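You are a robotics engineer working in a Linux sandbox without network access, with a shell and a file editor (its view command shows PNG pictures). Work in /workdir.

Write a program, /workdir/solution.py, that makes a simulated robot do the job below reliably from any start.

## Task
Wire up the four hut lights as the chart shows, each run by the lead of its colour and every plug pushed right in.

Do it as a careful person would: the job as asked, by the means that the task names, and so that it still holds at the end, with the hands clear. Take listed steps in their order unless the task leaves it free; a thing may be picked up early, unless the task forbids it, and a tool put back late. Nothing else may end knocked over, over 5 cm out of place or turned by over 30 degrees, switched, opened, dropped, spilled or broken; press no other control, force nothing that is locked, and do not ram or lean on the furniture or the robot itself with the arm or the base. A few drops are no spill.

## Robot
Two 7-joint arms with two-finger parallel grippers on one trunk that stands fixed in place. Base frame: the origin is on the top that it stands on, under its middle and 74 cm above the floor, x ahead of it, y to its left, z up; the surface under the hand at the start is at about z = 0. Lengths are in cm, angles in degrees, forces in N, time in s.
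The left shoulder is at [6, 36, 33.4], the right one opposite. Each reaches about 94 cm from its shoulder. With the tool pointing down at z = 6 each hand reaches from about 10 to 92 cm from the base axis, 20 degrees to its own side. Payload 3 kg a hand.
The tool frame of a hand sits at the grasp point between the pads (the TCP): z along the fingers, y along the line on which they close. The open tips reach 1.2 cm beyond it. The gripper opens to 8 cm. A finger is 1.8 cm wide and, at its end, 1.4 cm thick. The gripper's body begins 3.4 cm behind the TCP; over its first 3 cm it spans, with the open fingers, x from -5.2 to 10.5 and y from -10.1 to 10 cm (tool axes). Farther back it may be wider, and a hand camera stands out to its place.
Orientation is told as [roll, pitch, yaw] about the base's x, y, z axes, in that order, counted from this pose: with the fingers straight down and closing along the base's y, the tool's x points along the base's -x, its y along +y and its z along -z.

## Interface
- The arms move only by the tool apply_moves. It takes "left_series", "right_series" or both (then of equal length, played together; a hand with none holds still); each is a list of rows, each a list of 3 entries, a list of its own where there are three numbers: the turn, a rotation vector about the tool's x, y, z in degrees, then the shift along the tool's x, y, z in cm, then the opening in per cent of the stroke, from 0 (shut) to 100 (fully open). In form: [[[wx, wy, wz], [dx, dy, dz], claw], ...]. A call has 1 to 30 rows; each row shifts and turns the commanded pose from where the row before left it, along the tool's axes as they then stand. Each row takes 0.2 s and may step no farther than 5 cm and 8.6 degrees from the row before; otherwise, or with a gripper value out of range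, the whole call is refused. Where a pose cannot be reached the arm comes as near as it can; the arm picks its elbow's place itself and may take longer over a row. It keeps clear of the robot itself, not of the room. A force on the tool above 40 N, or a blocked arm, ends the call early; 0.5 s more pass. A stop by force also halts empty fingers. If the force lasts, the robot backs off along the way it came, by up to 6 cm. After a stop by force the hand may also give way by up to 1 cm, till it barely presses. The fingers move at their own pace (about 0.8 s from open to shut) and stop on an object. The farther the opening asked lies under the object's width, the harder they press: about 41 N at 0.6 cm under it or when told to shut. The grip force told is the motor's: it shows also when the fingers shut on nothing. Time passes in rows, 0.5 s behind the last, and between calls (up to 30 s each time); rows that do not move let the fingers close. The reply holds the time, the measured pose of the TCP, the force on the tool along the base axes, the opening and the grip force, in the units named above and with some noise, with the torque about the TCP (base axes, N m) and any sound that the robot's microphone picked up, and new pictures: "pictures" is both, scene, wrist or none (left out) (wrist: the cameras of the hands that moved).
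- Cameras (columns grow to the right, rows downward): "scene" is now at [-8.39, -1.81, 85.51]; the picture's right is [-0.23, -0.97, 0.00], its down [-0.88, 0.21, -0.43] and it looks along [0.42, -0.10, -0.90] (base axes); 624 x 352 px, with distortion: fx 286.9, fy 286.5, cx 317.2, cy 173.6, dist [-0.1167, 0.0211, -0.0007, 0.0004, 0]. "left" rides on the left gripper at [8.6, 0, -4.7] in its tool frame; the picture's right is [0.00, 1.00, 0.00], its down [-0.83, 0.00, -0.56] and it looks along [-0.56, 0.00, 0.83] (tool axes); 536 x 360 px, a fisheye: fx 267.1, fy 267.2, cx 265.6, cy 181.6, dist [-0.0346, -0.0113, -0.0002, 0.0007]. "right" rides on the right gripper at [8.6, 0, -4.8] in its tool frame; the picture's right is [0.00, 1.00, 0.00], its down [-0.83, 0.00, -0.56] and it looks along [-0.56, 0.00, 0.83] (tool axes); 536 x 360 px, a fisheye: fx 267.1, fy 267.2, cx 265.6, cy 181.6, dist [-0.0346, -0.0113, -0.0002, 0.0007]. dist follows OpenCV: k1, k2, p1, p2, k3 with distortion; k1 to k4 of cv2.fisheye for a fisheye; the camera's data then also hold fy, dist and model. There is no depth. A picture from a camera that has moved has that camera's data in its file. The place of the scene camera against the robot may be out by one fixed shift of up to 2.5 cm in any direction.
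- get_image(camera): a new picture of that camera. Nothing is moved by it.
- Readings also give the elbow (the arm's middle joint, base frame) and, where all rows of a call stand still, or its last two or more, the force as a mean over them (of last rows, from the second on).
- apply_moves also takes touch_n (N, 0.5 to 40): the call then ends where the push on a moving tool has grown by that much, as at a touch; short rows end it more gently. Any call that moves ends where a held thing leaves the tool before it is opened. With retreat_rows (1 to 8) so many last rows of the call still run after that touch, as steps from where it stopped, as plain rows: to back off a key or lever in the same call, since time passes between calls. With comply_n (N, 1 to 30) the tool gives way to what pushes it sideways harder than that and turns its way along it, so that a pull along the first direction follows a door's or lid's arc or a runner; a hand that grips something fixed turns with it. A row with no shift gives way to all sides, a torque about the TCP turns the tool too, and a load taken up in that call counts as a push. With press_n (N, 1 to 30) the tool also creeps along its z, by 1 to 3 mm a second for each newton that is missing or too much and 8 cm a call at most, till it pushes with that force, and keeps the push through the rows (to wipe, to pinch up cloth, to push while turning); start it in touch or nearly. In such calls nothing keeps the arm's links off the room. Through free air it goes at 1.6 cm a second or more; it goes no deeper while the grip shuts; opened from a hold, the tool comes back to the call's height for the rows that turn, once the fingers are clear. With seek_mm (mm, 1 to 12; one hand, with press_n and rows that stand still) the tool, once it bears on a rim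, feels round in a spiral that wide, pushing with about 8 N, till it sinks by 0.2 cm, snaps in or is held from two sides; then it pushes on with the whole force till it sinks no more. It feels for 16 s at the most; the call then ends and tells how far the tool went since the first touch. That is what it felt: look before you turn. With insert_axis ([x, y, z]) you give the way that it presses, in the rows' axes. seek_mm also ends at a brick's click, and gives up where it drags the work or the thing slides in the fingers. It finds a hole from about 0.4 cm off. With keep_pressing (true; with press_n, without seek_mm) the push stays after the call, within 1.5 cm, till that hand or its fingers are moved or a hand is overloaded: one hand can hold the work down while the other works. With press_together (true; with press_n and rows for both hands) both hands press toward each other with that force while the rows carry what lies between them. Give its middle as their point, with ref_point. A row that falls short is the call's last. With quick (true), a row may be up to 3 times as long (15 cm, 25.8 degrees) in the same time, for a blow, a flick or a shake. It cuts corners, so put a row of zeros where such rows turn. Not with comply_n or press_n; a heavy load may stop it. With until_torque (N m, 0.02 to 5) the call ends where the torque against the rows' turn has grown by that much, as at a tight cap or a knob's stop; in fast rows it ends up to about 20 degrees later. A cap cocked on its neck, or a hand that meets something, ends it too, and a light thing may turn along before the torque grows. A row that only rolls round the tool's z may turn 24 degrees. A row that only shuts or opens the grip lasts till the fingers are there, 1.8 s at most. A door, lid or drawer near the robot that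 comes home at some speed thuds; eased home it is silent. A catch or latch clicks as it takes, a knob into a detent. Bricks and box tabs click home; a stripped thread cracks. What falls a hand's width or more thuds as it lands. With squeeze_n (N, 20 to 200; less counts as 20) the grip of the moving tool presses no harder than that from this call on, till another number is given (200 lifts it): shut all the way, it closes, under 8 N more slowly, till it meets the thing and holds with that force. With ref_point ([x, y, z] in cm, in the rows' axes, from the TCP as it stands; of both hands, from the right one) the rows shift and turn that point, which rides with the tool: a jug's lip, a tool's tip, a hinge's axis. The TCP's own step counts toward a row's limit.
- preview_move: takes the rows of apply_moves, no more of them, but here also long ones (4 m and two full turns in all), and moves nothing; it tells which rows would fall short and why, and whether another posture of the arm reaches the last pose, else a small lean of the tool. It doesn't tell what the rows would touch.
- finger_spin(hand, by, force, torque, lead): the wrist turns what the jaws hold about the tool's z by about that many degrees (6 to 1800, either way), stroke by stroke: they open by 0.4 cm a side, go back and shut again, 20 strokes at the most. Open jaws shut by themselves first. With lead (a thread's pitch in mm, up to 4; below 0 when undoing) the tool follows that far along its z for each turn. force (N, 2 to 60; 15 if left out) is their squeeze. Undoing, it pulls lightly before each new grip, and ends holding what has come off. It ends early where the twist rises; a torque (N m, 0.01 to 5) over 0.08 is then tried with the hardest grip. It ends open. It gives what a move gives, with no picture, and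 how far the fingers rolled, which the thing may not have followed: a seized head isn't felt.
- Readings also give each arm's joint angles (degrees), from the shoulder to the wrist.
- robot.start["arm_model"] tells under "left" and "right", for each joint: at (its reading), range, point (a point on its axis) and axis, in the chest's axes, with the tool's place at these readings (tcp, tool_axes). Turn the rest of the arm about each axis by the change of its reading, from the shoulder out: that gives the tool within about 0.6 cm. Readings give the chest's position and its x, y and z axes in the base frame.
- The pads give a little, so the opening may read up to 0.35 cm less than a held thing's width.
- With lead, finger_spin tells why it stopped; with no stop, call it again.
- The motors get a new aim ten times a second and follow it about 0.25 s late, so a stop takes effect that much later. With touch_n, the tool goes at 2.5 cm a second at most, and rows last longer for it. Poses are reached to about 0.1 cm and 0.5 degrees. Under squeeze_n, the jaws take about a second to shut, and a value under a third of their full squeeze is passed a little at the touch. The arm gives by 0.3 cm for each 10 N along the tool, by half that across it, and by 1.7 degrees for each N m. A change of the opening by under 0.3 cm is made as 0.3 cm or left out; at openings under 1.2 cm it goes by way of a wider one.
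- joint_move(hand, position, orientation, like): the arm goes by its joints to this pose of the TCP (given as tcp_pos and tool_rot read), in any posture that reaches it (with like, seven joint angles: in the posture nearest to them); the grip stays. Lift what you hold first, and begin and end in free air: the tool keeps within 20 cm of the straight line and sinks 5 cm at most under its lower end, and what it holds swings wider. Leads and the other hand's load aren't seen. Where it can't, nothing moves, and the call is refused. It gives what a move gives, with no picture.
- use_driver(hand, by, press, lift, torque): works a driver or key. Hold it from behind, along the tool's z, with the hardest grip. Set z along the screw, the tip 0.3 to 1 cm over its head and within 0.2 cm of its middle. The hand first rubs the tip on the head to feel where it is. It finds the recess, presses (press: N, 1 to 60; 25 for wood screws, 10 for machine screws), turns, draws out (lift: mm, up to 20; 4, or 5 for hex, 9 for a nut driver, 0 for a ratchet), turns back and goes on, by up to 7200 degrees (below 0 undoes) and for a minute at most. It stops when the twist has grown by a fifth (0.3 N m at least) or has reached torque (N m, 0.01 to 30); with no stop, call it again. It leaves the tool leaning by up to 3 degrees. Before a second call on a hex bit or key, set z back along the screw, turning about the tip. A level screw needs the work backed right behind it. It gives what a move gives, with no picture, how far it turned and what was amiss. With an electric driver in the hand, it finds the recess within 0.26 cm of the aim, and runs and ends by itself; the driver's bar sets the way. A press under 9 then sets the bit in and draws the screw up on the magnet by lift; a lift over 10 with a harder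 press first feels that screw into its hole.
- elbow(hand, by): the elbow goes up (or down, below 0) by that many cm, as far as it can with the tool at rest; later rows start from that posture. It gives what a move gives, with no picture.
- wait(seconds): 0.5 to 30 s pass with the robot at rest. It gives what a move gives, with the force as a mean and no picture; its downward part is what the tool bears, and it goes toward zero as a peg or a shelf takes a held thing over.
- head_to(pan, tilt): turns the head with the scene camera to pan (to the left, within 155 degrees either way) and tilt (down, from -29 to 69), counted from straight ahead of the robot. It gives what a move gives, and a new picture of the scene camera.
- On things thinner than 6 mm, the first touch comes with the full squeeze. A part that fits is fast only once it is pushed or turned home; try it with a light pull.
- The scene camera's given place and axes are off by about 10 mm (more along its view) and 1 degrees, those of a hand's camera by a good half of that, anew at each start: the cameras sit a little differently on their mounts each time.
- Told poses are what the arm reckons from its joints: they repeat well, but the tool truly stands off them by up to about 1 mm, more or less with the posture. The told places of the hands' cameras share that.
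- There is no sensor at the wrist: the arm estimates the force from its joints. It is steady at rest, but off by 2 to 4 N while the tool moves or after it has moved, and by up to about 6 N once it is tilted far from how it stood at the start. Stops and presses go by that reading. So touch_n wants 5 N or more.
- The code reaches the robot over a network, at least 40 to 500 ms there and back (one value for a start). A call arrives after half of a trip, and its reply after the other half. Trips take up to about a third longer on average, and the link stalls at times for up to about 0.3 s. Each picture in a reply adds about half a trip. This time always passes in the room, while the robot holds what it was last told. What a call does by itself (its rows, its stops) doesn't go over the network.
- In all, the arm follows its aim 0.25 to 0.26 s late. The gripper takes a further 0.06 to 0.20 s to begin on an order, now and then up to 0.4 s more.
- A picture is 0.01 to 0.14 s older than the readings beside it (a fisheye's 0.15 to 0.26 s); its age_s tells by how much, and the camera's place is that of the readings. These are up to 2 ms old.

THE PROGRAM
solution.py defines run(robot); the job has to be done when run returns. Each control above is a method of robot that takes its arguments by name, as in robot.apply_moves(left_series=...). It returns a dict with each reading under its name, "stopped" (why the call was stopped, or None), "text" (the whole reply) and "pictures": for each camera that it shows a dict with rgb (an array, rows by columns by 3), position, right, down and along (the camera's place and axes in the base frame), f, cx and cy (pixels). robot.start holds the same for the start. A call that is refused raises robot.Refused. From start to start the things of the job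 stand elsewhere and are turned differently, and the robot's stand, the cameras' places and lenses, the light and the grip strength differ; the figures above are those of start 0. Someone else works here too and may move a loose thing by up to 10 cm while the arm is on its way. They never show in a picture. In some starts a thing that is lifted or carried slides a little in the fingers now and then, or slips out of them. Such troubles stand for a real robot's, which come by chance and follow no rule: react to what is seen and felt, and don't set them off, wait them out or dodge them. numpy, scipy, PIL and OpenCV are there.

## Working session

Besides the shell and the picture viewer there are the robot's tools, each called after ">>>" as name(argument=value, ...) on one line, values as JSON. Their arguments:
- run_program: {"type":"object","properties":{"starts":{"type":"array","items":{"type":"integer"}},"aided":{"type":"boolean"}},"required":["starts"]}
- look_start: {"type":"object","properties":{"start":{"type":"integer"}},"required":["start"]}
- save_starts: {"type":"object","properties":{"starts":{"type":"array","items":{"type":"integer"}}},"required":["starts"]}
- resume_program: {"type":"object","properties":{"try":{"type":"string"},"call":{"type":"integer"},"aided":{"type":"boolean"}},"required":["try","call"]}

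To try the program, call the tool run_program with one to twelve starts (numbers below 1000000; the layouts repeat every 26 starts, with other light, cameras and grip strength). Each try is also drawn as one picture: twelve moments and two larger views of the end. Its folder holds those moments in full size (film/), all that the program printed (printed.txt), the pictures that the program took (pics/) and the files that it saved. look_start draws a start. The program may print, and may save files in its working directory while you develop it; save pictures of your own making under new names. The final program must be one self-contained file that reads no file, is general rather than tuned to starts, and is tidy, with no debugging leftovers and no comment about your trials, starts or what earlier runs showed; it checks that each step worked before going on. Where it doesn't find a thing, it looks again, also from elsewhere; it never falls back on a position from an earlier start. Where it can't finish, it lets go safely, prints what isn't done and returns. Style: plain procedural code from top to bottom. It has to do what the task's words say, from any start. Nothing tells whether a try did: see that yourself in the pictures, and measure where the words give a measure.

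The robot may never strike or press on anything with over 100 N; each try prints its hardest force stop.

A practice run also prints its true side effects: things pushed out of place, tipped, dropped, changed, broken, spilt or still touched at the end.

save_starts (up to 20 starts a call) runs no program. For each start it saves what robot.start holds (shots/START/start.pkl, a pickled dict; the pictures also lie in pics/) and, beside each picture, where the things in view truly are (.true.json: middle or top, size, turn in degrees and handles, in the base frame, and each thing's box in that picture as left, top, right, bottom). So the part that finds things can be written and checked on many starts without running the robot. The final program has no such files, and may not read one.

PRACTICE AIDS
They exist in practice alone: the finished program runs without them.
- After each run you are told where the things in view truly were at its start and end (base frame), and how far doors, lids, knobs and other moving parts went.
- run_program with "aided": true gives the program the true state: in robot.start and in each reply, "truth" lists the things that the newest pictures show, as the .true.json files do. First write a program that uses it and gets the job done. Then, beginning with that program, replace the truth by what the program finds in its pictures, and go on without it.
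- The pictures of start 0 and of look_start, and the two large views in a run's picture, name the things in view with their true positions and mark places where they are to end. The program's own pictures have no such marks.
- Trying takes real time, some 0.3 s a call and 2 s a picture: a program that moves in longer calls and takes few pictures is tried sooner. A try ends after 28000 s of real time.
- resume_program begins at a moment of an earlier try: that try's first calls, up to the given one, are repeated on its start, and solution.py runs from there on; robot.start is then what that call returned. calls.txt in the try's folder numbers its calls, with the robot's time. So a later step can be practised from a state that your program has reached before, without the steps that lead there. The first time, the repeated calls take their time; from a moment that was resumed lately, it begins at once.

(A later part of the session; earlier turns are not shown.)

View /workdir/v/a.png

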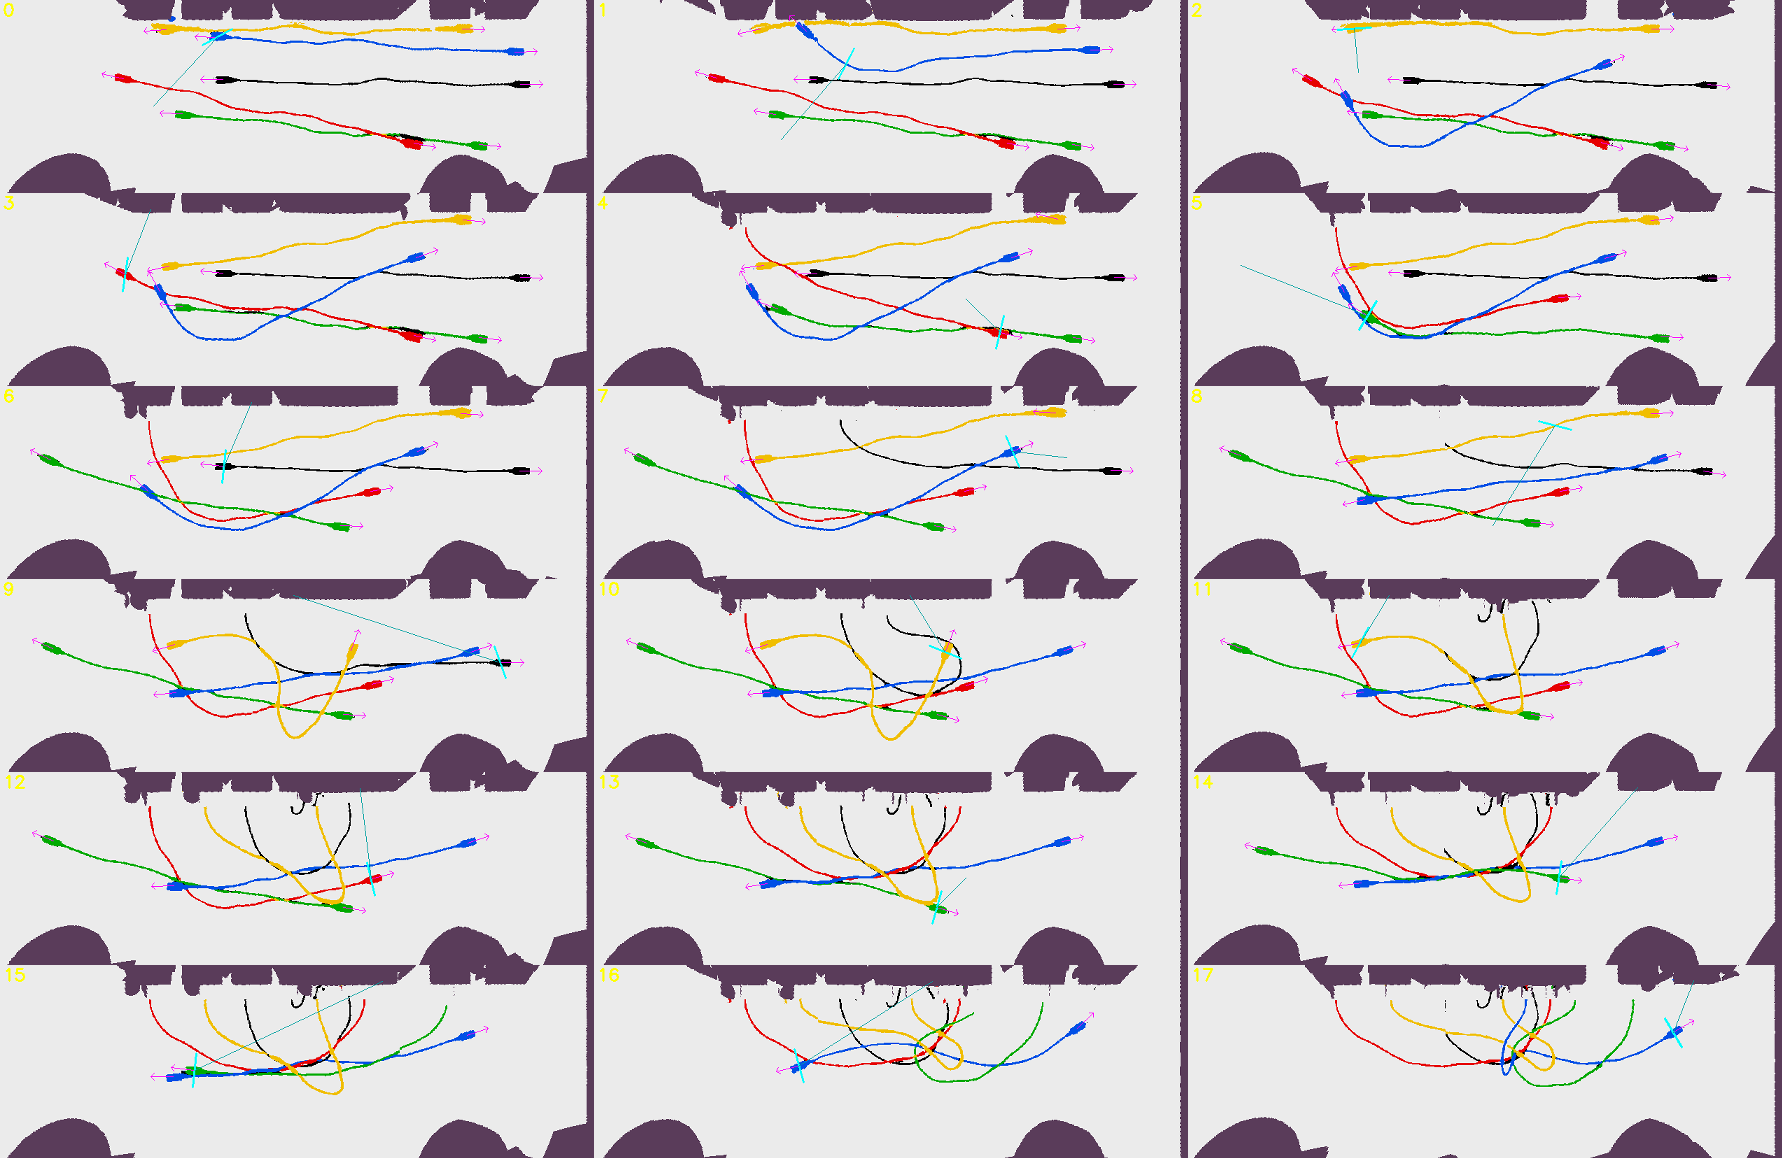

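```bash
cd /workdir; wc -l src/*.py; cat src/p0_head.py src/p1_kin.py
```

```text
   34 src/dbg.py
   56 src/p0_head.py
  274 src/p1_kin.py
  111 src/p2_move.py
  114 src/p3_see.py
  103 src/p4_row.py
  209 src/p5_leads.py
  264 src/p6_choose.py
  213 src/p7_act.py
 1378 total
"""Wire up four hut lights: every lead's two plugs go into the sockets that the chart names.

Lengths are in cm, angles in degrees, forces in N, all in the robot's base frame.
"""
import heapq
import itertools

import cv2
import numpy as np
from scipy import ndimage
from scipy.linalg import block_diag
from scipy.optimize import least_squares
from scipy.sparse.csgraph import dijkstra
from scipy.spatial.transform import Rotation

HANDS = ("left", "right")
OTHER = {"left": "right", "right": "left"}
UP = np.array([0.0, 0.0, 1.0])

# A plug, measured along its axis from the middle of its barrel.
PLUG_RADIUS, BARREL_HALF, PIN_END, BOOT_END = 0.7, 1.3, 2.2, -2.3
CORD_LENGTH = 48.5

# The row of boxes, measured along its front from the dimmer's middle socket to the left.
SOCKETS = {"red hut": 33.5, "yellow hut": 24.5, "cells": 15.5, "IN": 8.0, "1": 4.0, "2": 0.0, "3": -4.0, "4": -8.0,
           "green hut": -20.0, "blue hut": -30.0}
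SOCKET_HEIGHT, SIDE_WALL = 2.6, -45.5

# The chart: the two sockets that each lead joins.
WIRING = {"black": ("cells", "IN"), "yellow": ("yellow hut", "1"), "blue": ("blue hut", "2"), "red": ("red hut", "3"),
          "green": ("green hut", "4")}

# What the program knows: filled in by run().
world = {}


class Setback(Exception):
    """A step did not work; the caller may try it in another way."""


def unit(v):
    return v / np.linalg.norm(v, axis=-1, keepdims=True)


def heading(yaw):
    return np.array([np.cos(np.radians(yaw)), np.sin(np.radians(yaw)), 0.0])


def yaw_of(v):
    return float(np.degrees(np.arctan2(v[1], v[0])))


def wrap(angle):
    return (angle + 180) % 360 - 180


# ---------------------------------------------------------------- arm geometry

TOOL_DOWN = np.diag([-1.0, 1.0, -1.0])
SHOULDER = {"left": np.array([6.0, 36.0, 33.4]), "right": np.array([6.0, -36.0, 33.4])}
JOINT_SIGN = {"left": np.array([-1.0, 1, -1, 1, -1, 1, -1]), "right": np.ones(7)}
JOINT_MIN = np.array([-164.0, -99, -164, 6, -164, -33, -209])
JOINT_MAX = np.array([164.0, 99, 164, 174, 164, 179, 119])
PARK = {"left": np.array([-25.0, -50, 0, 140, 0, 90, -20]), "right": np.array([0.0, -60, 0, 110, 0, 60, 0])}
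TUCKED = [-25.0, 150.0, 60.0]
UPPER_ARM, FOREARM, WRIST = np.array([[8.25, 0, 31.6], [-8.25, 0, 38.4], [-8.8, 0, 20.7]])

# Balls that wrap the arm: link, x, y, z in that link's frame, radius.
ARM_BALLS = np.array([
    (0, 0, 0, -33, 8.0), (0, 0, 0, -25, 7.0), (0, 0, 0, -16, 6.3), (0, 0, 0, -8, 6.5), (1, 0, -6, 0, 6.5),
    (1, 0, 6, 0, 6.5), (2, 0, 0, 8, 6.3), (2, 0, 0, 15, 6.3), (2, 0, 0, 22, 6.3), (2, 4, 3, 27, 6.3),
    (3, 0, -5.5, 0, 6.3), (3, 0, 5.5, 0, 6.3), (3, -4, -3, 4, 6.3), (4, 0, 0, -31, 6.2), (4, 0, 0, -26, 6.2),
    (4, 0, 0, -21, 6.2), (4, 0, 6, -17, 4.5), (4, 0, 8, -12, 3.8), (4, 0, 8, -7, 4.0), (4, 0, 8, 0, 5.2),
    (4, 0, 3, 0, 5.2), (5, 0, -1, 0, 5.3), (5, -8.8, 0, -4, 4.8), (5, -8.8, 0, 0, 4.8), (5, -8.8, 0, 6, 4.5),
    (6, 0, 5.5, -13, 3.3), (6, 0, -5.5, -13, 3.3)])
ARM_LINKS = ARM_BALLS[:, 0].astype(int)
FIXED_BALLS, WRIST_BALLS = 6, 18

# Balls that wrap the gripper's body, the block on its front and the camera at its back.
HAND_BALLS = np.array(
    [(x, y, -4.4, 1.0) for x in (-1.2, 1.2) for y in np.linspace(-9.1, 9.1, 13)]
    + [(0, y, z, 2.3) for y in np.linspace(-8, 8, 5) for z in (-6, -9)]
    + [(-4.9, y, z, 0.3) for y in (-1.4, 0, 1.4) for z in (-4.4, -5.8, -7.3)]
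    + [(-3.6, 0, -5.8, 1.6), (8.8, 0, -6.0, 1.8), (5, 0, -7.5, 1.0)])


def hand_balls(gap):
    """The gripper's balls with its fingers open by gap."""
    finger = [(x, y, z, 0.1) for x in (-0.8, 0.8) for y in (0.1, 1.3) for z in (1.1, -0.6)] + [(0, 1.7, -2.5, 1.1)]
    both = [(x, side * (y + gap / 2), z, r) for side in (-1, 1) for x, y, z, r in finger]
    return np.vstack([HAND_BALLS, both])


def tool_axes(yaw, tilt=0.0, roll=0.0):
    """Fingers down, the camera behind them as seen along yaw, the hand leaning back by tilt."""
    return Rotation.from_euler("ZXY", [yaw, roll, -tilt], degrees=True).as_matrix() @ TOOL_DOWN


def turn_about(axis, angles):
    """Rotation matrices about y (axis 1) or z (axis 2); angles in radians."""
    i, j = (axis + 1) % 3, (axis + 2) % 3
    m = np.zeros((len(angles), 3, 3))
    m[:, axis, axis] = 1
    m[:, i, i] = m[:, j, j] = np.cos(angles)
    m[:, j, i] = np.sin(angles)
    m[:, i, j] = -m[:, j, i]
    return m


def link_frames(hand, postures):
    """Axes and origins of the seven links for each posture; the last link is the tool."""
    angles = np.radians(np.atleast_2d(postures) * JOINT_SIGN[hand])
    axes = [turn_about(2, angles[:, 0])]
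    for i in range(1, 7):
        axes.append(axes[-1] @ turn_about(1 if i % 2 else 2, angles[:, i]))
    shoulder = np.tile(SHOULDER[hand], (len(angles), 1))
    elbow = shoulder + axes[2] @ UPPER_ARM
    wrist = elbow + axes[3] @ FOREARM
    origins = [shoulder, shoulder, shoulder, elbow, wrist, wrist, wrist + axes[5] @ WRIST]
    return np.stack(axes, 1), np.stack(origins, 1)


def postures_for(hand, position, axes, step=2.0):
    """All postures that put the tool at this pose, sampled over the last joint."""
    q7 = np.radians(np.arange(JOINT_MIN[6], JOINT_MAX[6], step)) * JOINT_SIGN[hand][6]
    link6 = axes @ turn_about(2, -q7)
    reach = position - link6 @ WRIST - SHOULDER[hand]
    upper, fore = np.linalg.norm(UPPER_ARM), np.linalg.norm(FOREARM)
    cos4 = ((reach ** 2).sum(1) - upper ** 2 - fore ** 2) / (2 * upper * fore)
    q4 = np.arccos(np.clip(cos4, -1, 1)) + np.arctan(UPPER_ARM[0] / UPPER_ARM[2]) - np.arctan(FOREARM[0] / FOREARM[2])
    in4, in6 = turn_about(1, -q4) @ UPPER_ARM + FOREARM, np.einsum("nji,nj->ni", link6, reach)
    sin5 = -in6[:, 1] / in4[:, 0]
    keep = np.tile(np.flatnonzero((abs(cos4) < 1) & (abs(sin5) < 1)), 2)
    q7, link6, q4, in4, in6, q5 = q7[keep], link6[keep], q4[keep], in4[keep], in6[keep], np.arcsin(sin5[keep])
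    q5[len(keep) // 2:] = np.pi - q5[len(keep) // 2:]
    q6 = np.arctan2(in4[:, 0] * np.cos(q5), in4[:, 2]) - np.arctan2(in6[:, 0], in6[:, 2])
    m = link6 @ turn_about(1, -q6) @ turn_about(2, -q5) @ turn_about(1, -q4)
    q1, q3 = np.arctan2(m[:, 1, 2], m[:, 0, 2]), np.arctan2(m[:, 2, 1], -m[:, 2, 0])
    q2 = np.arccos(np.clip(m[:, 2, 2], -1, 1))
    found = np.vstack([np.stack([q1, q2, q3, q4, q5, q6, q7], 1),
                       np.stack([q1 + np.pi, -q2, q3 + np.pi, q4, q5, q6, q7], 1)])
    found = (np.degrees(found) * JOINT_SIGN[hand] - JOINT_MIN) % 360 + JOINT_MIN
    return found[(found <= JOINT_MAX).all(1)]


def arm_balls(hand, postures, gap):
    """Middles (posture, ball, xyz) and radii of the balls of the arm and then of its gripper."""
    axes, origins = link_frames(hand, postures)
    gripper = hand_balls(gap)
    arm = origins[:, ARM_LINKS] + np.einsum("nbij,bj->nbi", axes[:, ARM_LINKS], ARM_BALLS[:, 1:4])
    tool = origins[:, 6, None] + gripper[:, :3] @ axes[:, 6].transpose(0, 2, 1)
    return np.concatenate([arm, tool], 1), np.concatenate([ARM_BALLS[:, 4], gripper[:, 3]])


# ---------------------------------------------------------------- room to move

# Balls that wrap the trunk: its foot, the plate on that, and the pole that leans back.
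TRUNK_BALLS = np.array([(0, 0, 2, 6.5), (4, 0, 9.5, 4.0), (-5, 0, 9.5, 6.0)]
                       + [(-0.17 * (z - 10), 0, z, 3.5) for z in range(10, 90, 5)])
POSTS = np.vstack([TRUNK_BALLS] + [np.c_[SHOULDER[hand] + ARM_BALLS[:3, 1:4], ARM_BALLS[:3, 4]] for hand in HANDS])


def block(middle, yaw, size):
    """An upright box as an obstacle."""
    return np.array([*middle, yaw, *np.asarray(size) / 2], float)


def box_distance(points, boxes):
    """Distance from each point to the nearest of these boxes; below zero inside."""
    axes = turn_about(2, np.radians(-boxes[:, 3]))
    local = np.float32(axes) @ np.float32(points).reshape(-1, 3).T - np.float32(axes @ boxes[:, :3, None])
    outside = abs(local) - np.float32(boxes[:, 4:, None])
    distances = np.sqrt((np.maximum(outside, 0) ** 2).sum(1)) + np.minimum(outside.max(1), 0)
    return distances.min(0).reshape(points.shape[:-1])


def ball_distance(middles, radii, others, other_radii):
    """For each posture, the least gap between two sets of balls."""
    middles, others = np.float32(middles), np.float32(others)
    square = ((middles ** 2).sum(-1)[..., None, :] + (others ** 2).sum(-1)[..., None]
              - 2 * others @ np.swapaxes(middles, -1, -2))
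    return ((np.sqrt(abs(square)) - np.float32(other_radii)[:, None]).min(-2) - radii).min(-1)


def hand_room(position, axes, gap, things=()):
    """How far the gripper at this pose stays off the row, the walls, the robot's fixed parts and these things."""
    balls = hand_balls(gap)
    middles, radii = position + balls[:, :3] @ axes.T, balls[:, 3]
    return min((box_distance(middles, np.vstack([world["blocks"], *things])) - radii).min(),
               ball_distance(middles, radii, POSTS[:, :3], POSTS[:, 3]) - 1.5)


def clearances(hand, postures, gap, other_posture):
    """For each posture the gaps left: gripper to the room and the table, then the arm's with their margins."""
    postures = np.atleast_2d(postures)
    middles, radii = arm_balls(hand, postures, gap)
    other, other_radii = arm_balls(OTHER[hand], other_posture, 8.0)
    count = len(ARM_BALLS)
    room = box_distance(middles[:, FIXED_BALLS:], world["blocks"]) - radii[FIXED_BALLS:]
    far, far_radii = middles[:, WRIST_BALLS:], radii[WRIST_BALLS:]
    return np.stack([
        room[:, count - FIXED_BALLS:].min(1),
        (middles[:, count:, 2] - radii[count:]).min(1),
        room[:, :count - FIXED_BALLS].min(1) - 2.0,
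        ball_distance(middles, radii, TRUNK_BALLS[:, :3], TRUNK_BALLS[:, 3]) - 2.5,
        ball_distance(far, far_radii, middles[:, :FIXED_BALLS + 2], radii[:FIXED_BALLS + 2]) - 3.0,
        ball_distance(middles[:, FIXED_BALLS:], radii[FIXED_BALLS:], other[0], other_radii) - 4.0,
        (np.minimum(postures - JOINT_MIN, JOINT_MAX - postures).min(1) - 1.5) / 2.5,
        np.linalg.norm(postures[:, None] - world["refused"][hand], axis=-1).min(1) / 5 - 4], 1)


def good_postures(hand, poses, gap):
    """Postures at the first pose that also serve the later ones, each with a cost that grows near obstacles."""
    start = last = postures_for(hand, *poses[0])
    cost = np.zeros(len(start))
    for k, pose in enumerate(poses):
        if k and len(start):
            there = postures_for(hand, *pose)
            if not len(there):
                return start[:0], cost[:0]
            apart = np.linalg.norm(last[:, None] - there, axis=-1)
            keep = apart.min(1) < 25 + 6 * np.linalg.norm(pose[0] - poses[k - 1][0])
            start, cost, last = start[keep], cost[keep], there[apart.argmin(1)[keep]]
        if not len(start):
            break
        gaps = clearances(hand, last, gap, PARK[OTHER[hand]])[:, 2:]
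        keep = gaps.min(1) > 0
        start, cost, last = start[keep], np.maximum(cost, np.exp(-gaps / 2).sum(1))[keep], last[keep]
    return start, cost + np.maximum(abs(start[:, 2]) - 50, 0) / 80 + np.maximum(15 - start[:, 5], 0) / 40


def carrying_room(hand, postures, ends, leash):
    """The room left for a carried lead: near the straight way, before the row, hand upright, cord slack and untwisted."""
    axes, origins = link_frames(hand, np.vstack([ends, postures]))
    axes, tool, (anchor, length, held_end) = axes[:, 6], origins[:, 6], leash
    detour = np.linalg.norm(tool[:, None] - tool[:2], axis=-1).sum(1) - np.linalg.norm(tool[1] - tool[0])
    yaws = np.degrees(np.arctan2(axes[:, 1, 1], axes[:, 0, 1]))
    half_turn = wrap(yaws[1] - yaws[0]) / 2
    return np.stack([10 - detour, -4.5 - row_coordinates(tool)[0], 20 * (-axes[:, 2, 2] - 0.55),
                     length - np.linalg.norm(tool + axes @ held_end - anchor, axis=1),
                     (abs(half_turn) + 40 - abs(wrap(yaws - yaws[0] - half_turn))) / 5], 1)[2:]


def bend_path(path, shortfall):
    """Bend a path between its ends, so that it is short and lacks no room."""
    count, path, pull = len(path) - 2, path.copy(), 0.02
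    chain = pull * np.kron(2 * np.eye(count) - np.eye(count, k=1) - np.eye(count, k=-1), np.eye(7))
    for _ in range(18):
        nudged = path[1:-1] + np.vstack([np.zeros(7), np.eye(7) * 0.2])[:, None]
        tries = 2 * np.maximum(shortfall(nudged.reshape(-1, 7)), 0).reshape(8, count, -1)
        if tries[0].max() < 1.0:
            break
        slope = ((tries[1:] - tries[0]) / 0.2).transpose(1, 0, 2)
        normal = block_diag(*(slope @ slope.transpose(0, 2, 1) + 0.01 * np.eye(7))) + chain
        downhill = (slope @ tries[0][..., None])[..., 0] - pull * np.diff(path, 2, axis=0)
        step = np.linalg.solve(normal, downhill.ravel()).reshape(count, 7)
        path[1:-1] = np.clip(path[1:-1] - step / max(1, abs(step).max() / 12), JOINT_MIN + 1, JOINT_MAX - 1)
    return path


def plan_path(hand, corners, gap, other_posture, leash):
    """The postures to pass on a clear way from the first corner to the last, or None."""
    ends = corners[[0, -1]]

    def room(postures):
        gaps = clearances(hand, postures, gap, other_posture) - [2.0, 3.6 if leash else 7.0, 2.0, 1.5, 1.0, 3.0, 0, 0]
        return np.hstack([gaps, carrying_room(hand, postures, ends, leash)]) if leash else gaps

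    def lack(postures, spare, rise):
        """How far the room falls short; near an end that has little, less is asked."""
        away = np.linalg.norm(postures[:, None] - ends, axis=-1)
        return np.minimum((at_ends - 0.3 + rise * away[..., None]).min(1), spare) - room(postures)

    def straight(first, last):
        between = np.linspace(first, last, int(abs(last - first).max() / 3) + 3)
        tool = link_frames(hand, between)[1][:, 6]
        way = tool[-1] - tool[0]
        stray = tool - tool[0] - np.clip((tool - tool[0]) @ way / (way @ way + 1e-6), 0, 1)[:, None] * way
        return (np.linalg.norm(stray, axis=1).max() < 12 and tool[:, 2].min() > min(tool[0, 2], tool[-1, 2]) - 3
                and lack(between, 0.0, 0.02).max() < 0)

    at_ends = room(ends)
    along = np.r_[0, np.cumsum(abs(np.diff(corners, axis=0)).max(1) + 1e-6)]
    span = np.linalg.norm(np.diff(link_frames(hand, ends)[1][:, 6], axis=0))
    shares = np.linspace(0, along[-1], int(max(along[-1] / 12, span / 4)) + 3)
    path = np.stack([np.interp(shares, along, corners[:, j]) for j in range(7)], 1)
    path = bend_path(path, lambda postures: lack(postures, 1.5, 0.1))
    route, i = [], 0
    while i < len(path) - 1:
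        j = i
        while j < len(path) - 1 and straight(path[i], path[j + 1]):
            j += 1
        if j == i:
            return None
        route.append(path[j])
        i = j
    return route


def raised(hand, posture):
    """A posture near this one with the hand turned as it is, but well above the table and before the row."""
    axes, origins = link_frames(hand, posture)
    behind, along = row_coordinates(origins[0, 6])
    aim = on_row(min(behind, -9), along, np.clip(origins[0, 6, 2], 22, 40))

    def misses(other):
        turned, moved = link_frames(hand, other)
        return np.r_[moved[0, 6] - aim, 6 * (turned - axes)[0, 6].ravel(), 0.04 * (other - posture)]

    low, high = JOINT_MIN + 6, JOINT_MAX - 6
    return least_squares(misses, np.clip(posture, low, high), bounds=(low - 1, high + 1), max_nfev=8).x


def plan_travel(hand, start, goals, costs, gap, other_posture, leash=None, effort=8):
    """A route to one of the goal postures, the cheapest and nearest first; None if there is none."""
    picks = []
    for i in np.argsort(costs + np.linalg.norm(goals - start, axis=1) / 250):
        if len(picks) < 4 and all(abs(goals[i] - goal).max() > 25 for goal in picks):
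            picks.append(goals[i])
    chance = np.random.default_rng(0)
    for attempt in range(effort):
        for goal in picks:
            corners = np.linspace(start, goal, 4)
            if attempt % 2 and not leash:
                corners[1:3] = [raised(hand, start), raised(hand, goal)]
            corners[1:3] += attempt // (1 if leash else 2) / 5 * chance.normal(0, 1, 7) * [30, 15, 30, 15, 50, 40, 50]
            route = plan_path(hand, np.clip(corners, JOINT_MIN, JOINT_MAX), gap, other_posture, leash)
            if route:
                return route
    return None
```

```bash
cd /workdir; cat src/p2_move.py src/p3_see.py
```

```text
# ---------------------------------------------------------------- moving

STILL = (np.zeros(3), np.zeros(3))


def note(reply):
    """Keep the readings of a reply."""
    if "left_tcp_pos" in reply:
        world["reading"] = reply
    return reply


def reading(hand, name):
    return np.array(world["reading"][f"{hand}_{name}"], float)


def joints(hand):
    return reading(hand, "joint angles")


def finger_gap(hand):
    return float(reading(hand, "finger_gap"))


def tool_pose(hand):
    axes = Rotation.from_euler("xyz", reading(hand, "tool_rot"), degrees=True).as_matrix() @ TOOL_DOWN
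    return reading(hand, "tcp_pos"), axes


def play(robot, hand, rows, **options):
    """Play rows of (turn, shift) with the opening that this hand was last given."""
    series = [[[float(v) for v in turn], [float(v) for v in shift], world["opening"][hand]] for turn, shift in rows]
    reply = note(robot.apply_moves(**{f"{hand}_series": series}, **options))
    if reply["stopped"]: dbg("stop", hand, reply["stopped"][:150])
    return reply


def set_fingers(robot, hand, gap):
    if world["opening"][hand] != gap / 0.08:
        world["opening"][hand] = gap / 0.08
        play(robot, hand, [STILL])


def glide(robot, hand, position, axes=None, step=2.0, **options):
    """Move the tool in a straight line; tells how far from its aim it ended."""
    start, now = tool_pose(hand)
    turn = Rotation.from_matrix(now.T @ (now if axes is None else axes)).as_rotvec(degrees=True)
    count = int(min(30, max(np.linalg.norm(position - start) / step, np.linalg.norm(turn) / 6) + 1))
    rows = []
    for _ in range(count):
        rows.append((turn / count, now.T @ (position - start) / count))
        now = now @ Rotation.from_rotvec(turn / count, degrees=True).as_matrix()
    play(robot, hand, rows, **options)
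    return np.linalg.norm(tool_pose(hand)[0] - position)


def is_at(hand, posture):
    """Whether the elbow and the tool stand as in this posture."""
    return abs(np.diff(link_frames(hand, [posture, joints(hand)])[1], axis=0)).max() < 4


def follow(robot, hand, route):
    """Take the arm through the postures of a route, in shorter moves where one is refused; ends where it can't go on."""
    route = list(route)
    while route:
        axes, origins = link_frames(hand, route[0])
        angles = Rotation.from_matrix(axes[0, 6] @ TOOL_DOWN).as_euler("xyz", degrees=True)
        try:
            reply = note(robot.joint_move(hand=hand, position=origins[0, 6].tolist(), orientation=angles.tolist(),
                                          like=route[0].tolist()))
        except robot.Refused:
            dbg("refused", hand, joints(hand).round(), route[0].round(), clearances(hand, np.linspace(joints(hand), route[0], 9), 2, joints(OTHER[hand])).min(0)[:7].round(1))
            if np.linalg.norm(route[0] - joints(hand)) > 30:
                route.insert(0, (route[0] + joints(hand)) / 2)
                continue
            world["refused"][hand] = np.vstack([world["refused"][hand], route[0]])
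            world["socket postures"].clear()
            return
        if reply["stopped"]:
            dbg("follow stopped", hand, route[0].round(), joints(hand), reply["stopped"])
            raise Setback(f"the {hand} arm was stopped on its way")
        if abs(joints(hand) - route.pop(0)).max() > 15:
            dbg("follow off", hand, joints(hand), len(route))
            return


def travel(robot, hand, goals, costs, leash=None):
    """Take the arm through free air to one of the goal postures."""
    for _ in range(5):
        route = plan_travel(hand, joints(hand), goals, costs, finger_gap(hand), joints(OTHER[hand]), leash)
        if not route:
            dbg("no route", hand, joints(hand), len(goals), goals[:1].round(), joints(OTHER[hand]))
            break
        follow(robot, hand, route)
        if is_at(hand, route[-1]) and np.linalg.norm(tool_pose(hand)[0] - link_frames(hand, route[-1])[1][0, 6]) < 0.8:
            return
        costs = costs + 0.5 * (abs(goals - route[-1]).max(1) < 25)
    raise Setback(f"the {hand} arm found no way")


def park(robot, hand):
    if not is_at(hand, PARK[hand]):
        travel(robot, hand, PARK[hand][None], np.zeros(1))


def call_up(robot, hand):
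    """Make this the working hand; the other one gets out of its way."""
    park(robot, OTHER[hand])
    world["hands"] = hand, OTHER[hand]


# ---------------------------------------------------------------- cameras

CAMERA_PLACE, CAMERA_SLANT = np.array([8.6, 0.0, -4.75]), 34.3
HUES = {"red": 0.0, "yellow": 48.0, "green": 140.0, "blue": 215.0}


def camera_view(picture, error=np.zeros(6)):
    """A picture with its camera shifted and turned by the error of its mount."""
    axes = np.array([picture["right"], picture["down"], picture["along"]], float)
    return dict(picture, place=picture["position"] + error[:3] @ axes,
                axes=Rotation.from_rotvec(error[3:], degrees=True).as_matrix() @ axes)


def take_view(robot, hand):
    """A new picture; the arm rests a moment first, as a picture is older than the pose told with it."""
    note(robot.wait(seconds=0.5))
    picture = note(robot.get_image(camera=hand))["pictures"][hand]
    return camera_view(dict(picture, tool=(*tool_pose(hand), finger_gap(hand))), world["mount"][hand])


def lens(view, off_axis):
    """How far from the picture's middle, in focal lengths, a ray at this angle (radians) lands."""
    k = view["dist"]
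    if view["model"] == "fisheye":
        return off_axis * np.polyval([k[3], k[2], k[1], k[0], 1], off_axis ** 2)
    slope = np.tan(np.minimum(off_axis, 1.2))
    return slope * np.polyval([k[4], k[1], k[0], 1], slope ** 2)


def to_pixels(view, points):
    local = (points - view["place"]) @ view["axes"].T
    across = np.hypot(local[..., 0], local[..., 1]) + 1e-9
    scale = lens(view, np.minimum(np.arctan2(across, local[..., 2]), 1.6)) / across
    return local[..., :2] * scale[..., None] * [view["f"], view["fy"]] + [view["cx"], view["cy"]]


def to_rays(view, pixels):
    flat = (pixels - np.array([view["cx"], view["cy"]])) / [view["f"], view["fy"]]
    radius = np.linalg.norm(flat, axis=-1, keepdims=True) + 1e-9
    angles = np.linspace(0, 1.5, 600)
    angle = np.interp(radius, lens(view, angles), angles)
    return np.concatenate([flat / radius * np.sin(angle), np.cos(angle)], -1) @ view["axes"]


def sample(view, points, image=None, outside=0):
    """What the picture (or an image made from it) shows at a grid of points."""
    pixels = to_pixels(view, points).astype(np.float32)
    return cv2.remap(view["rgb"] if image is None else image, pixels[..., 0], pixels[..., 1], cv2.INTER_LINEAR,
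                     borderValue=outside)


def level_grid(xs, ys, z):
    return np.stack(np.broadcast_arrays(xs[:, None], ys, z), -1)


def looking_pose(target, yaw, slant, distance):
    """The tool pose from which the hand's camera looks at target along yaw, slant degrees off straight down."""
    axes = tool_axes(yaw, slant - CAMERA_SLANT)
    sight = heading(yaw) * np.sin(np.radians(slant)) - UP * np.cos(np.radians(slant))
    return target - distance * sight - axes @ CAMERA_PLACE, axes


def look_at(robot, hand, target, yaw, slant, distance, leeway=1.0):
    """Take a picture of target from about this direction, wherever the arm is at ease."""
    goals, costs = [], []
    for turn, tip, farther in ((0, 0, 0), (12, 0, 0), (-12, 0, 0), (0, -12, 2), (25, -6, 2), (-25, -6, 2),
                               (0, -20, 5), (45, -10, 3), (-45, -10, 3)):
        pose = looking_pose(target, yaw + turn * leeway, slant + tip * (slant > 15), distance + farther)
        if hand_room(*pose, finger_gap(hand)) > 3:
            postures, cost = good_postures(hand, [pose], finger_gap(hand))
            goals.append(postures)
            costs.append(cost + abs(turn) / 100 + abs(tip) / 60)
            if len(cost) and cost.min() < 0.2:
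                break
    if not goals:
        raise Setback("no room to look")
    travel(robot, hand, np.vstack(goals), np.concatenate(costs))
    return take_view(robot, hand)


def mount_error(views):
    """The shift and turn of a hand's camera that make rays to the same features in several views meet."""
    sift, found = cv2.SIFT_create(1500, contrastThreshold=0.02, enable_precise_upscale=True), []
    for view in views:
        grey = cv2.resize(cv2.cvtColor(view["rgb"], cv2.COLOR_RGB2GRAY), None, fx=2, fy=2, interpolation=cv2.INTER_CUBIC)
        points, looks = sift.detectAndCompute(grey, None)
        pixels = np.array([point.pt for point in points]) / 2 - 0.25
        found.append((to_rays(dict(view, axes=np.eye(3)), pixels), looks))
    pairs = []
    for i in range(len(views)):
        for j in range(i):
            for best, second in cv2.BFMatcher().knnMatch(found[i][1], found[j][1], k=2):
                one, two = found[i][0][best.queryIdx], found[j][0][best.trainIdx]
                if best.distance < 0.72 * second.distance and np.linalg.norm(one - two) > 0.012:
                    pairs.append((i, j, *one, *two))
    pairs = np.array(pairs).reshape(-1, 8)

    def misses(error, pairs):
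        cameras = [camera_view(view, error) for view in views]
        places, axes = np.array([c["place"] for c in cameras]), np.array([c["axes"] for c in cameras])
        i, j = pairs[:, :2].astype(int).T
        one, two = np.einsum("ni,nij->nj", pairs[:, 2:5], axes[i]), np.einsum("ni,nij->nj", pairs[:, 5:], axes[j])
        across = np.cross(one, places[j] - places[i]), np.cross(two, places[j] - places[i])
        pixels = views[0]["f"] * (across[0] * two).sum(1) / np.sqrt((across[0] ** 2 + across[1] ** 2).sum(1) + 1e-9)
        return np.r_[pixels, 0.5 * error]

    error = np.zeros(6)
    for limit, scale in ((14, 3.0), (5, 1.0), (2, 0.4)):
        near = pairs[abs(misses(error, pairs)[:-6]) < limit]
        error = least_squares(misses, error, loss="cauchy", f_scale=scale, args=(near,)).x
    dbg("mount", error.round(2), len(near), np.median(abs(misses(error, near))).round(2))
    return error if (abs(misses(error, near)) < 0.8).sum() > 80 and abs(error).max() < 3 else None
```

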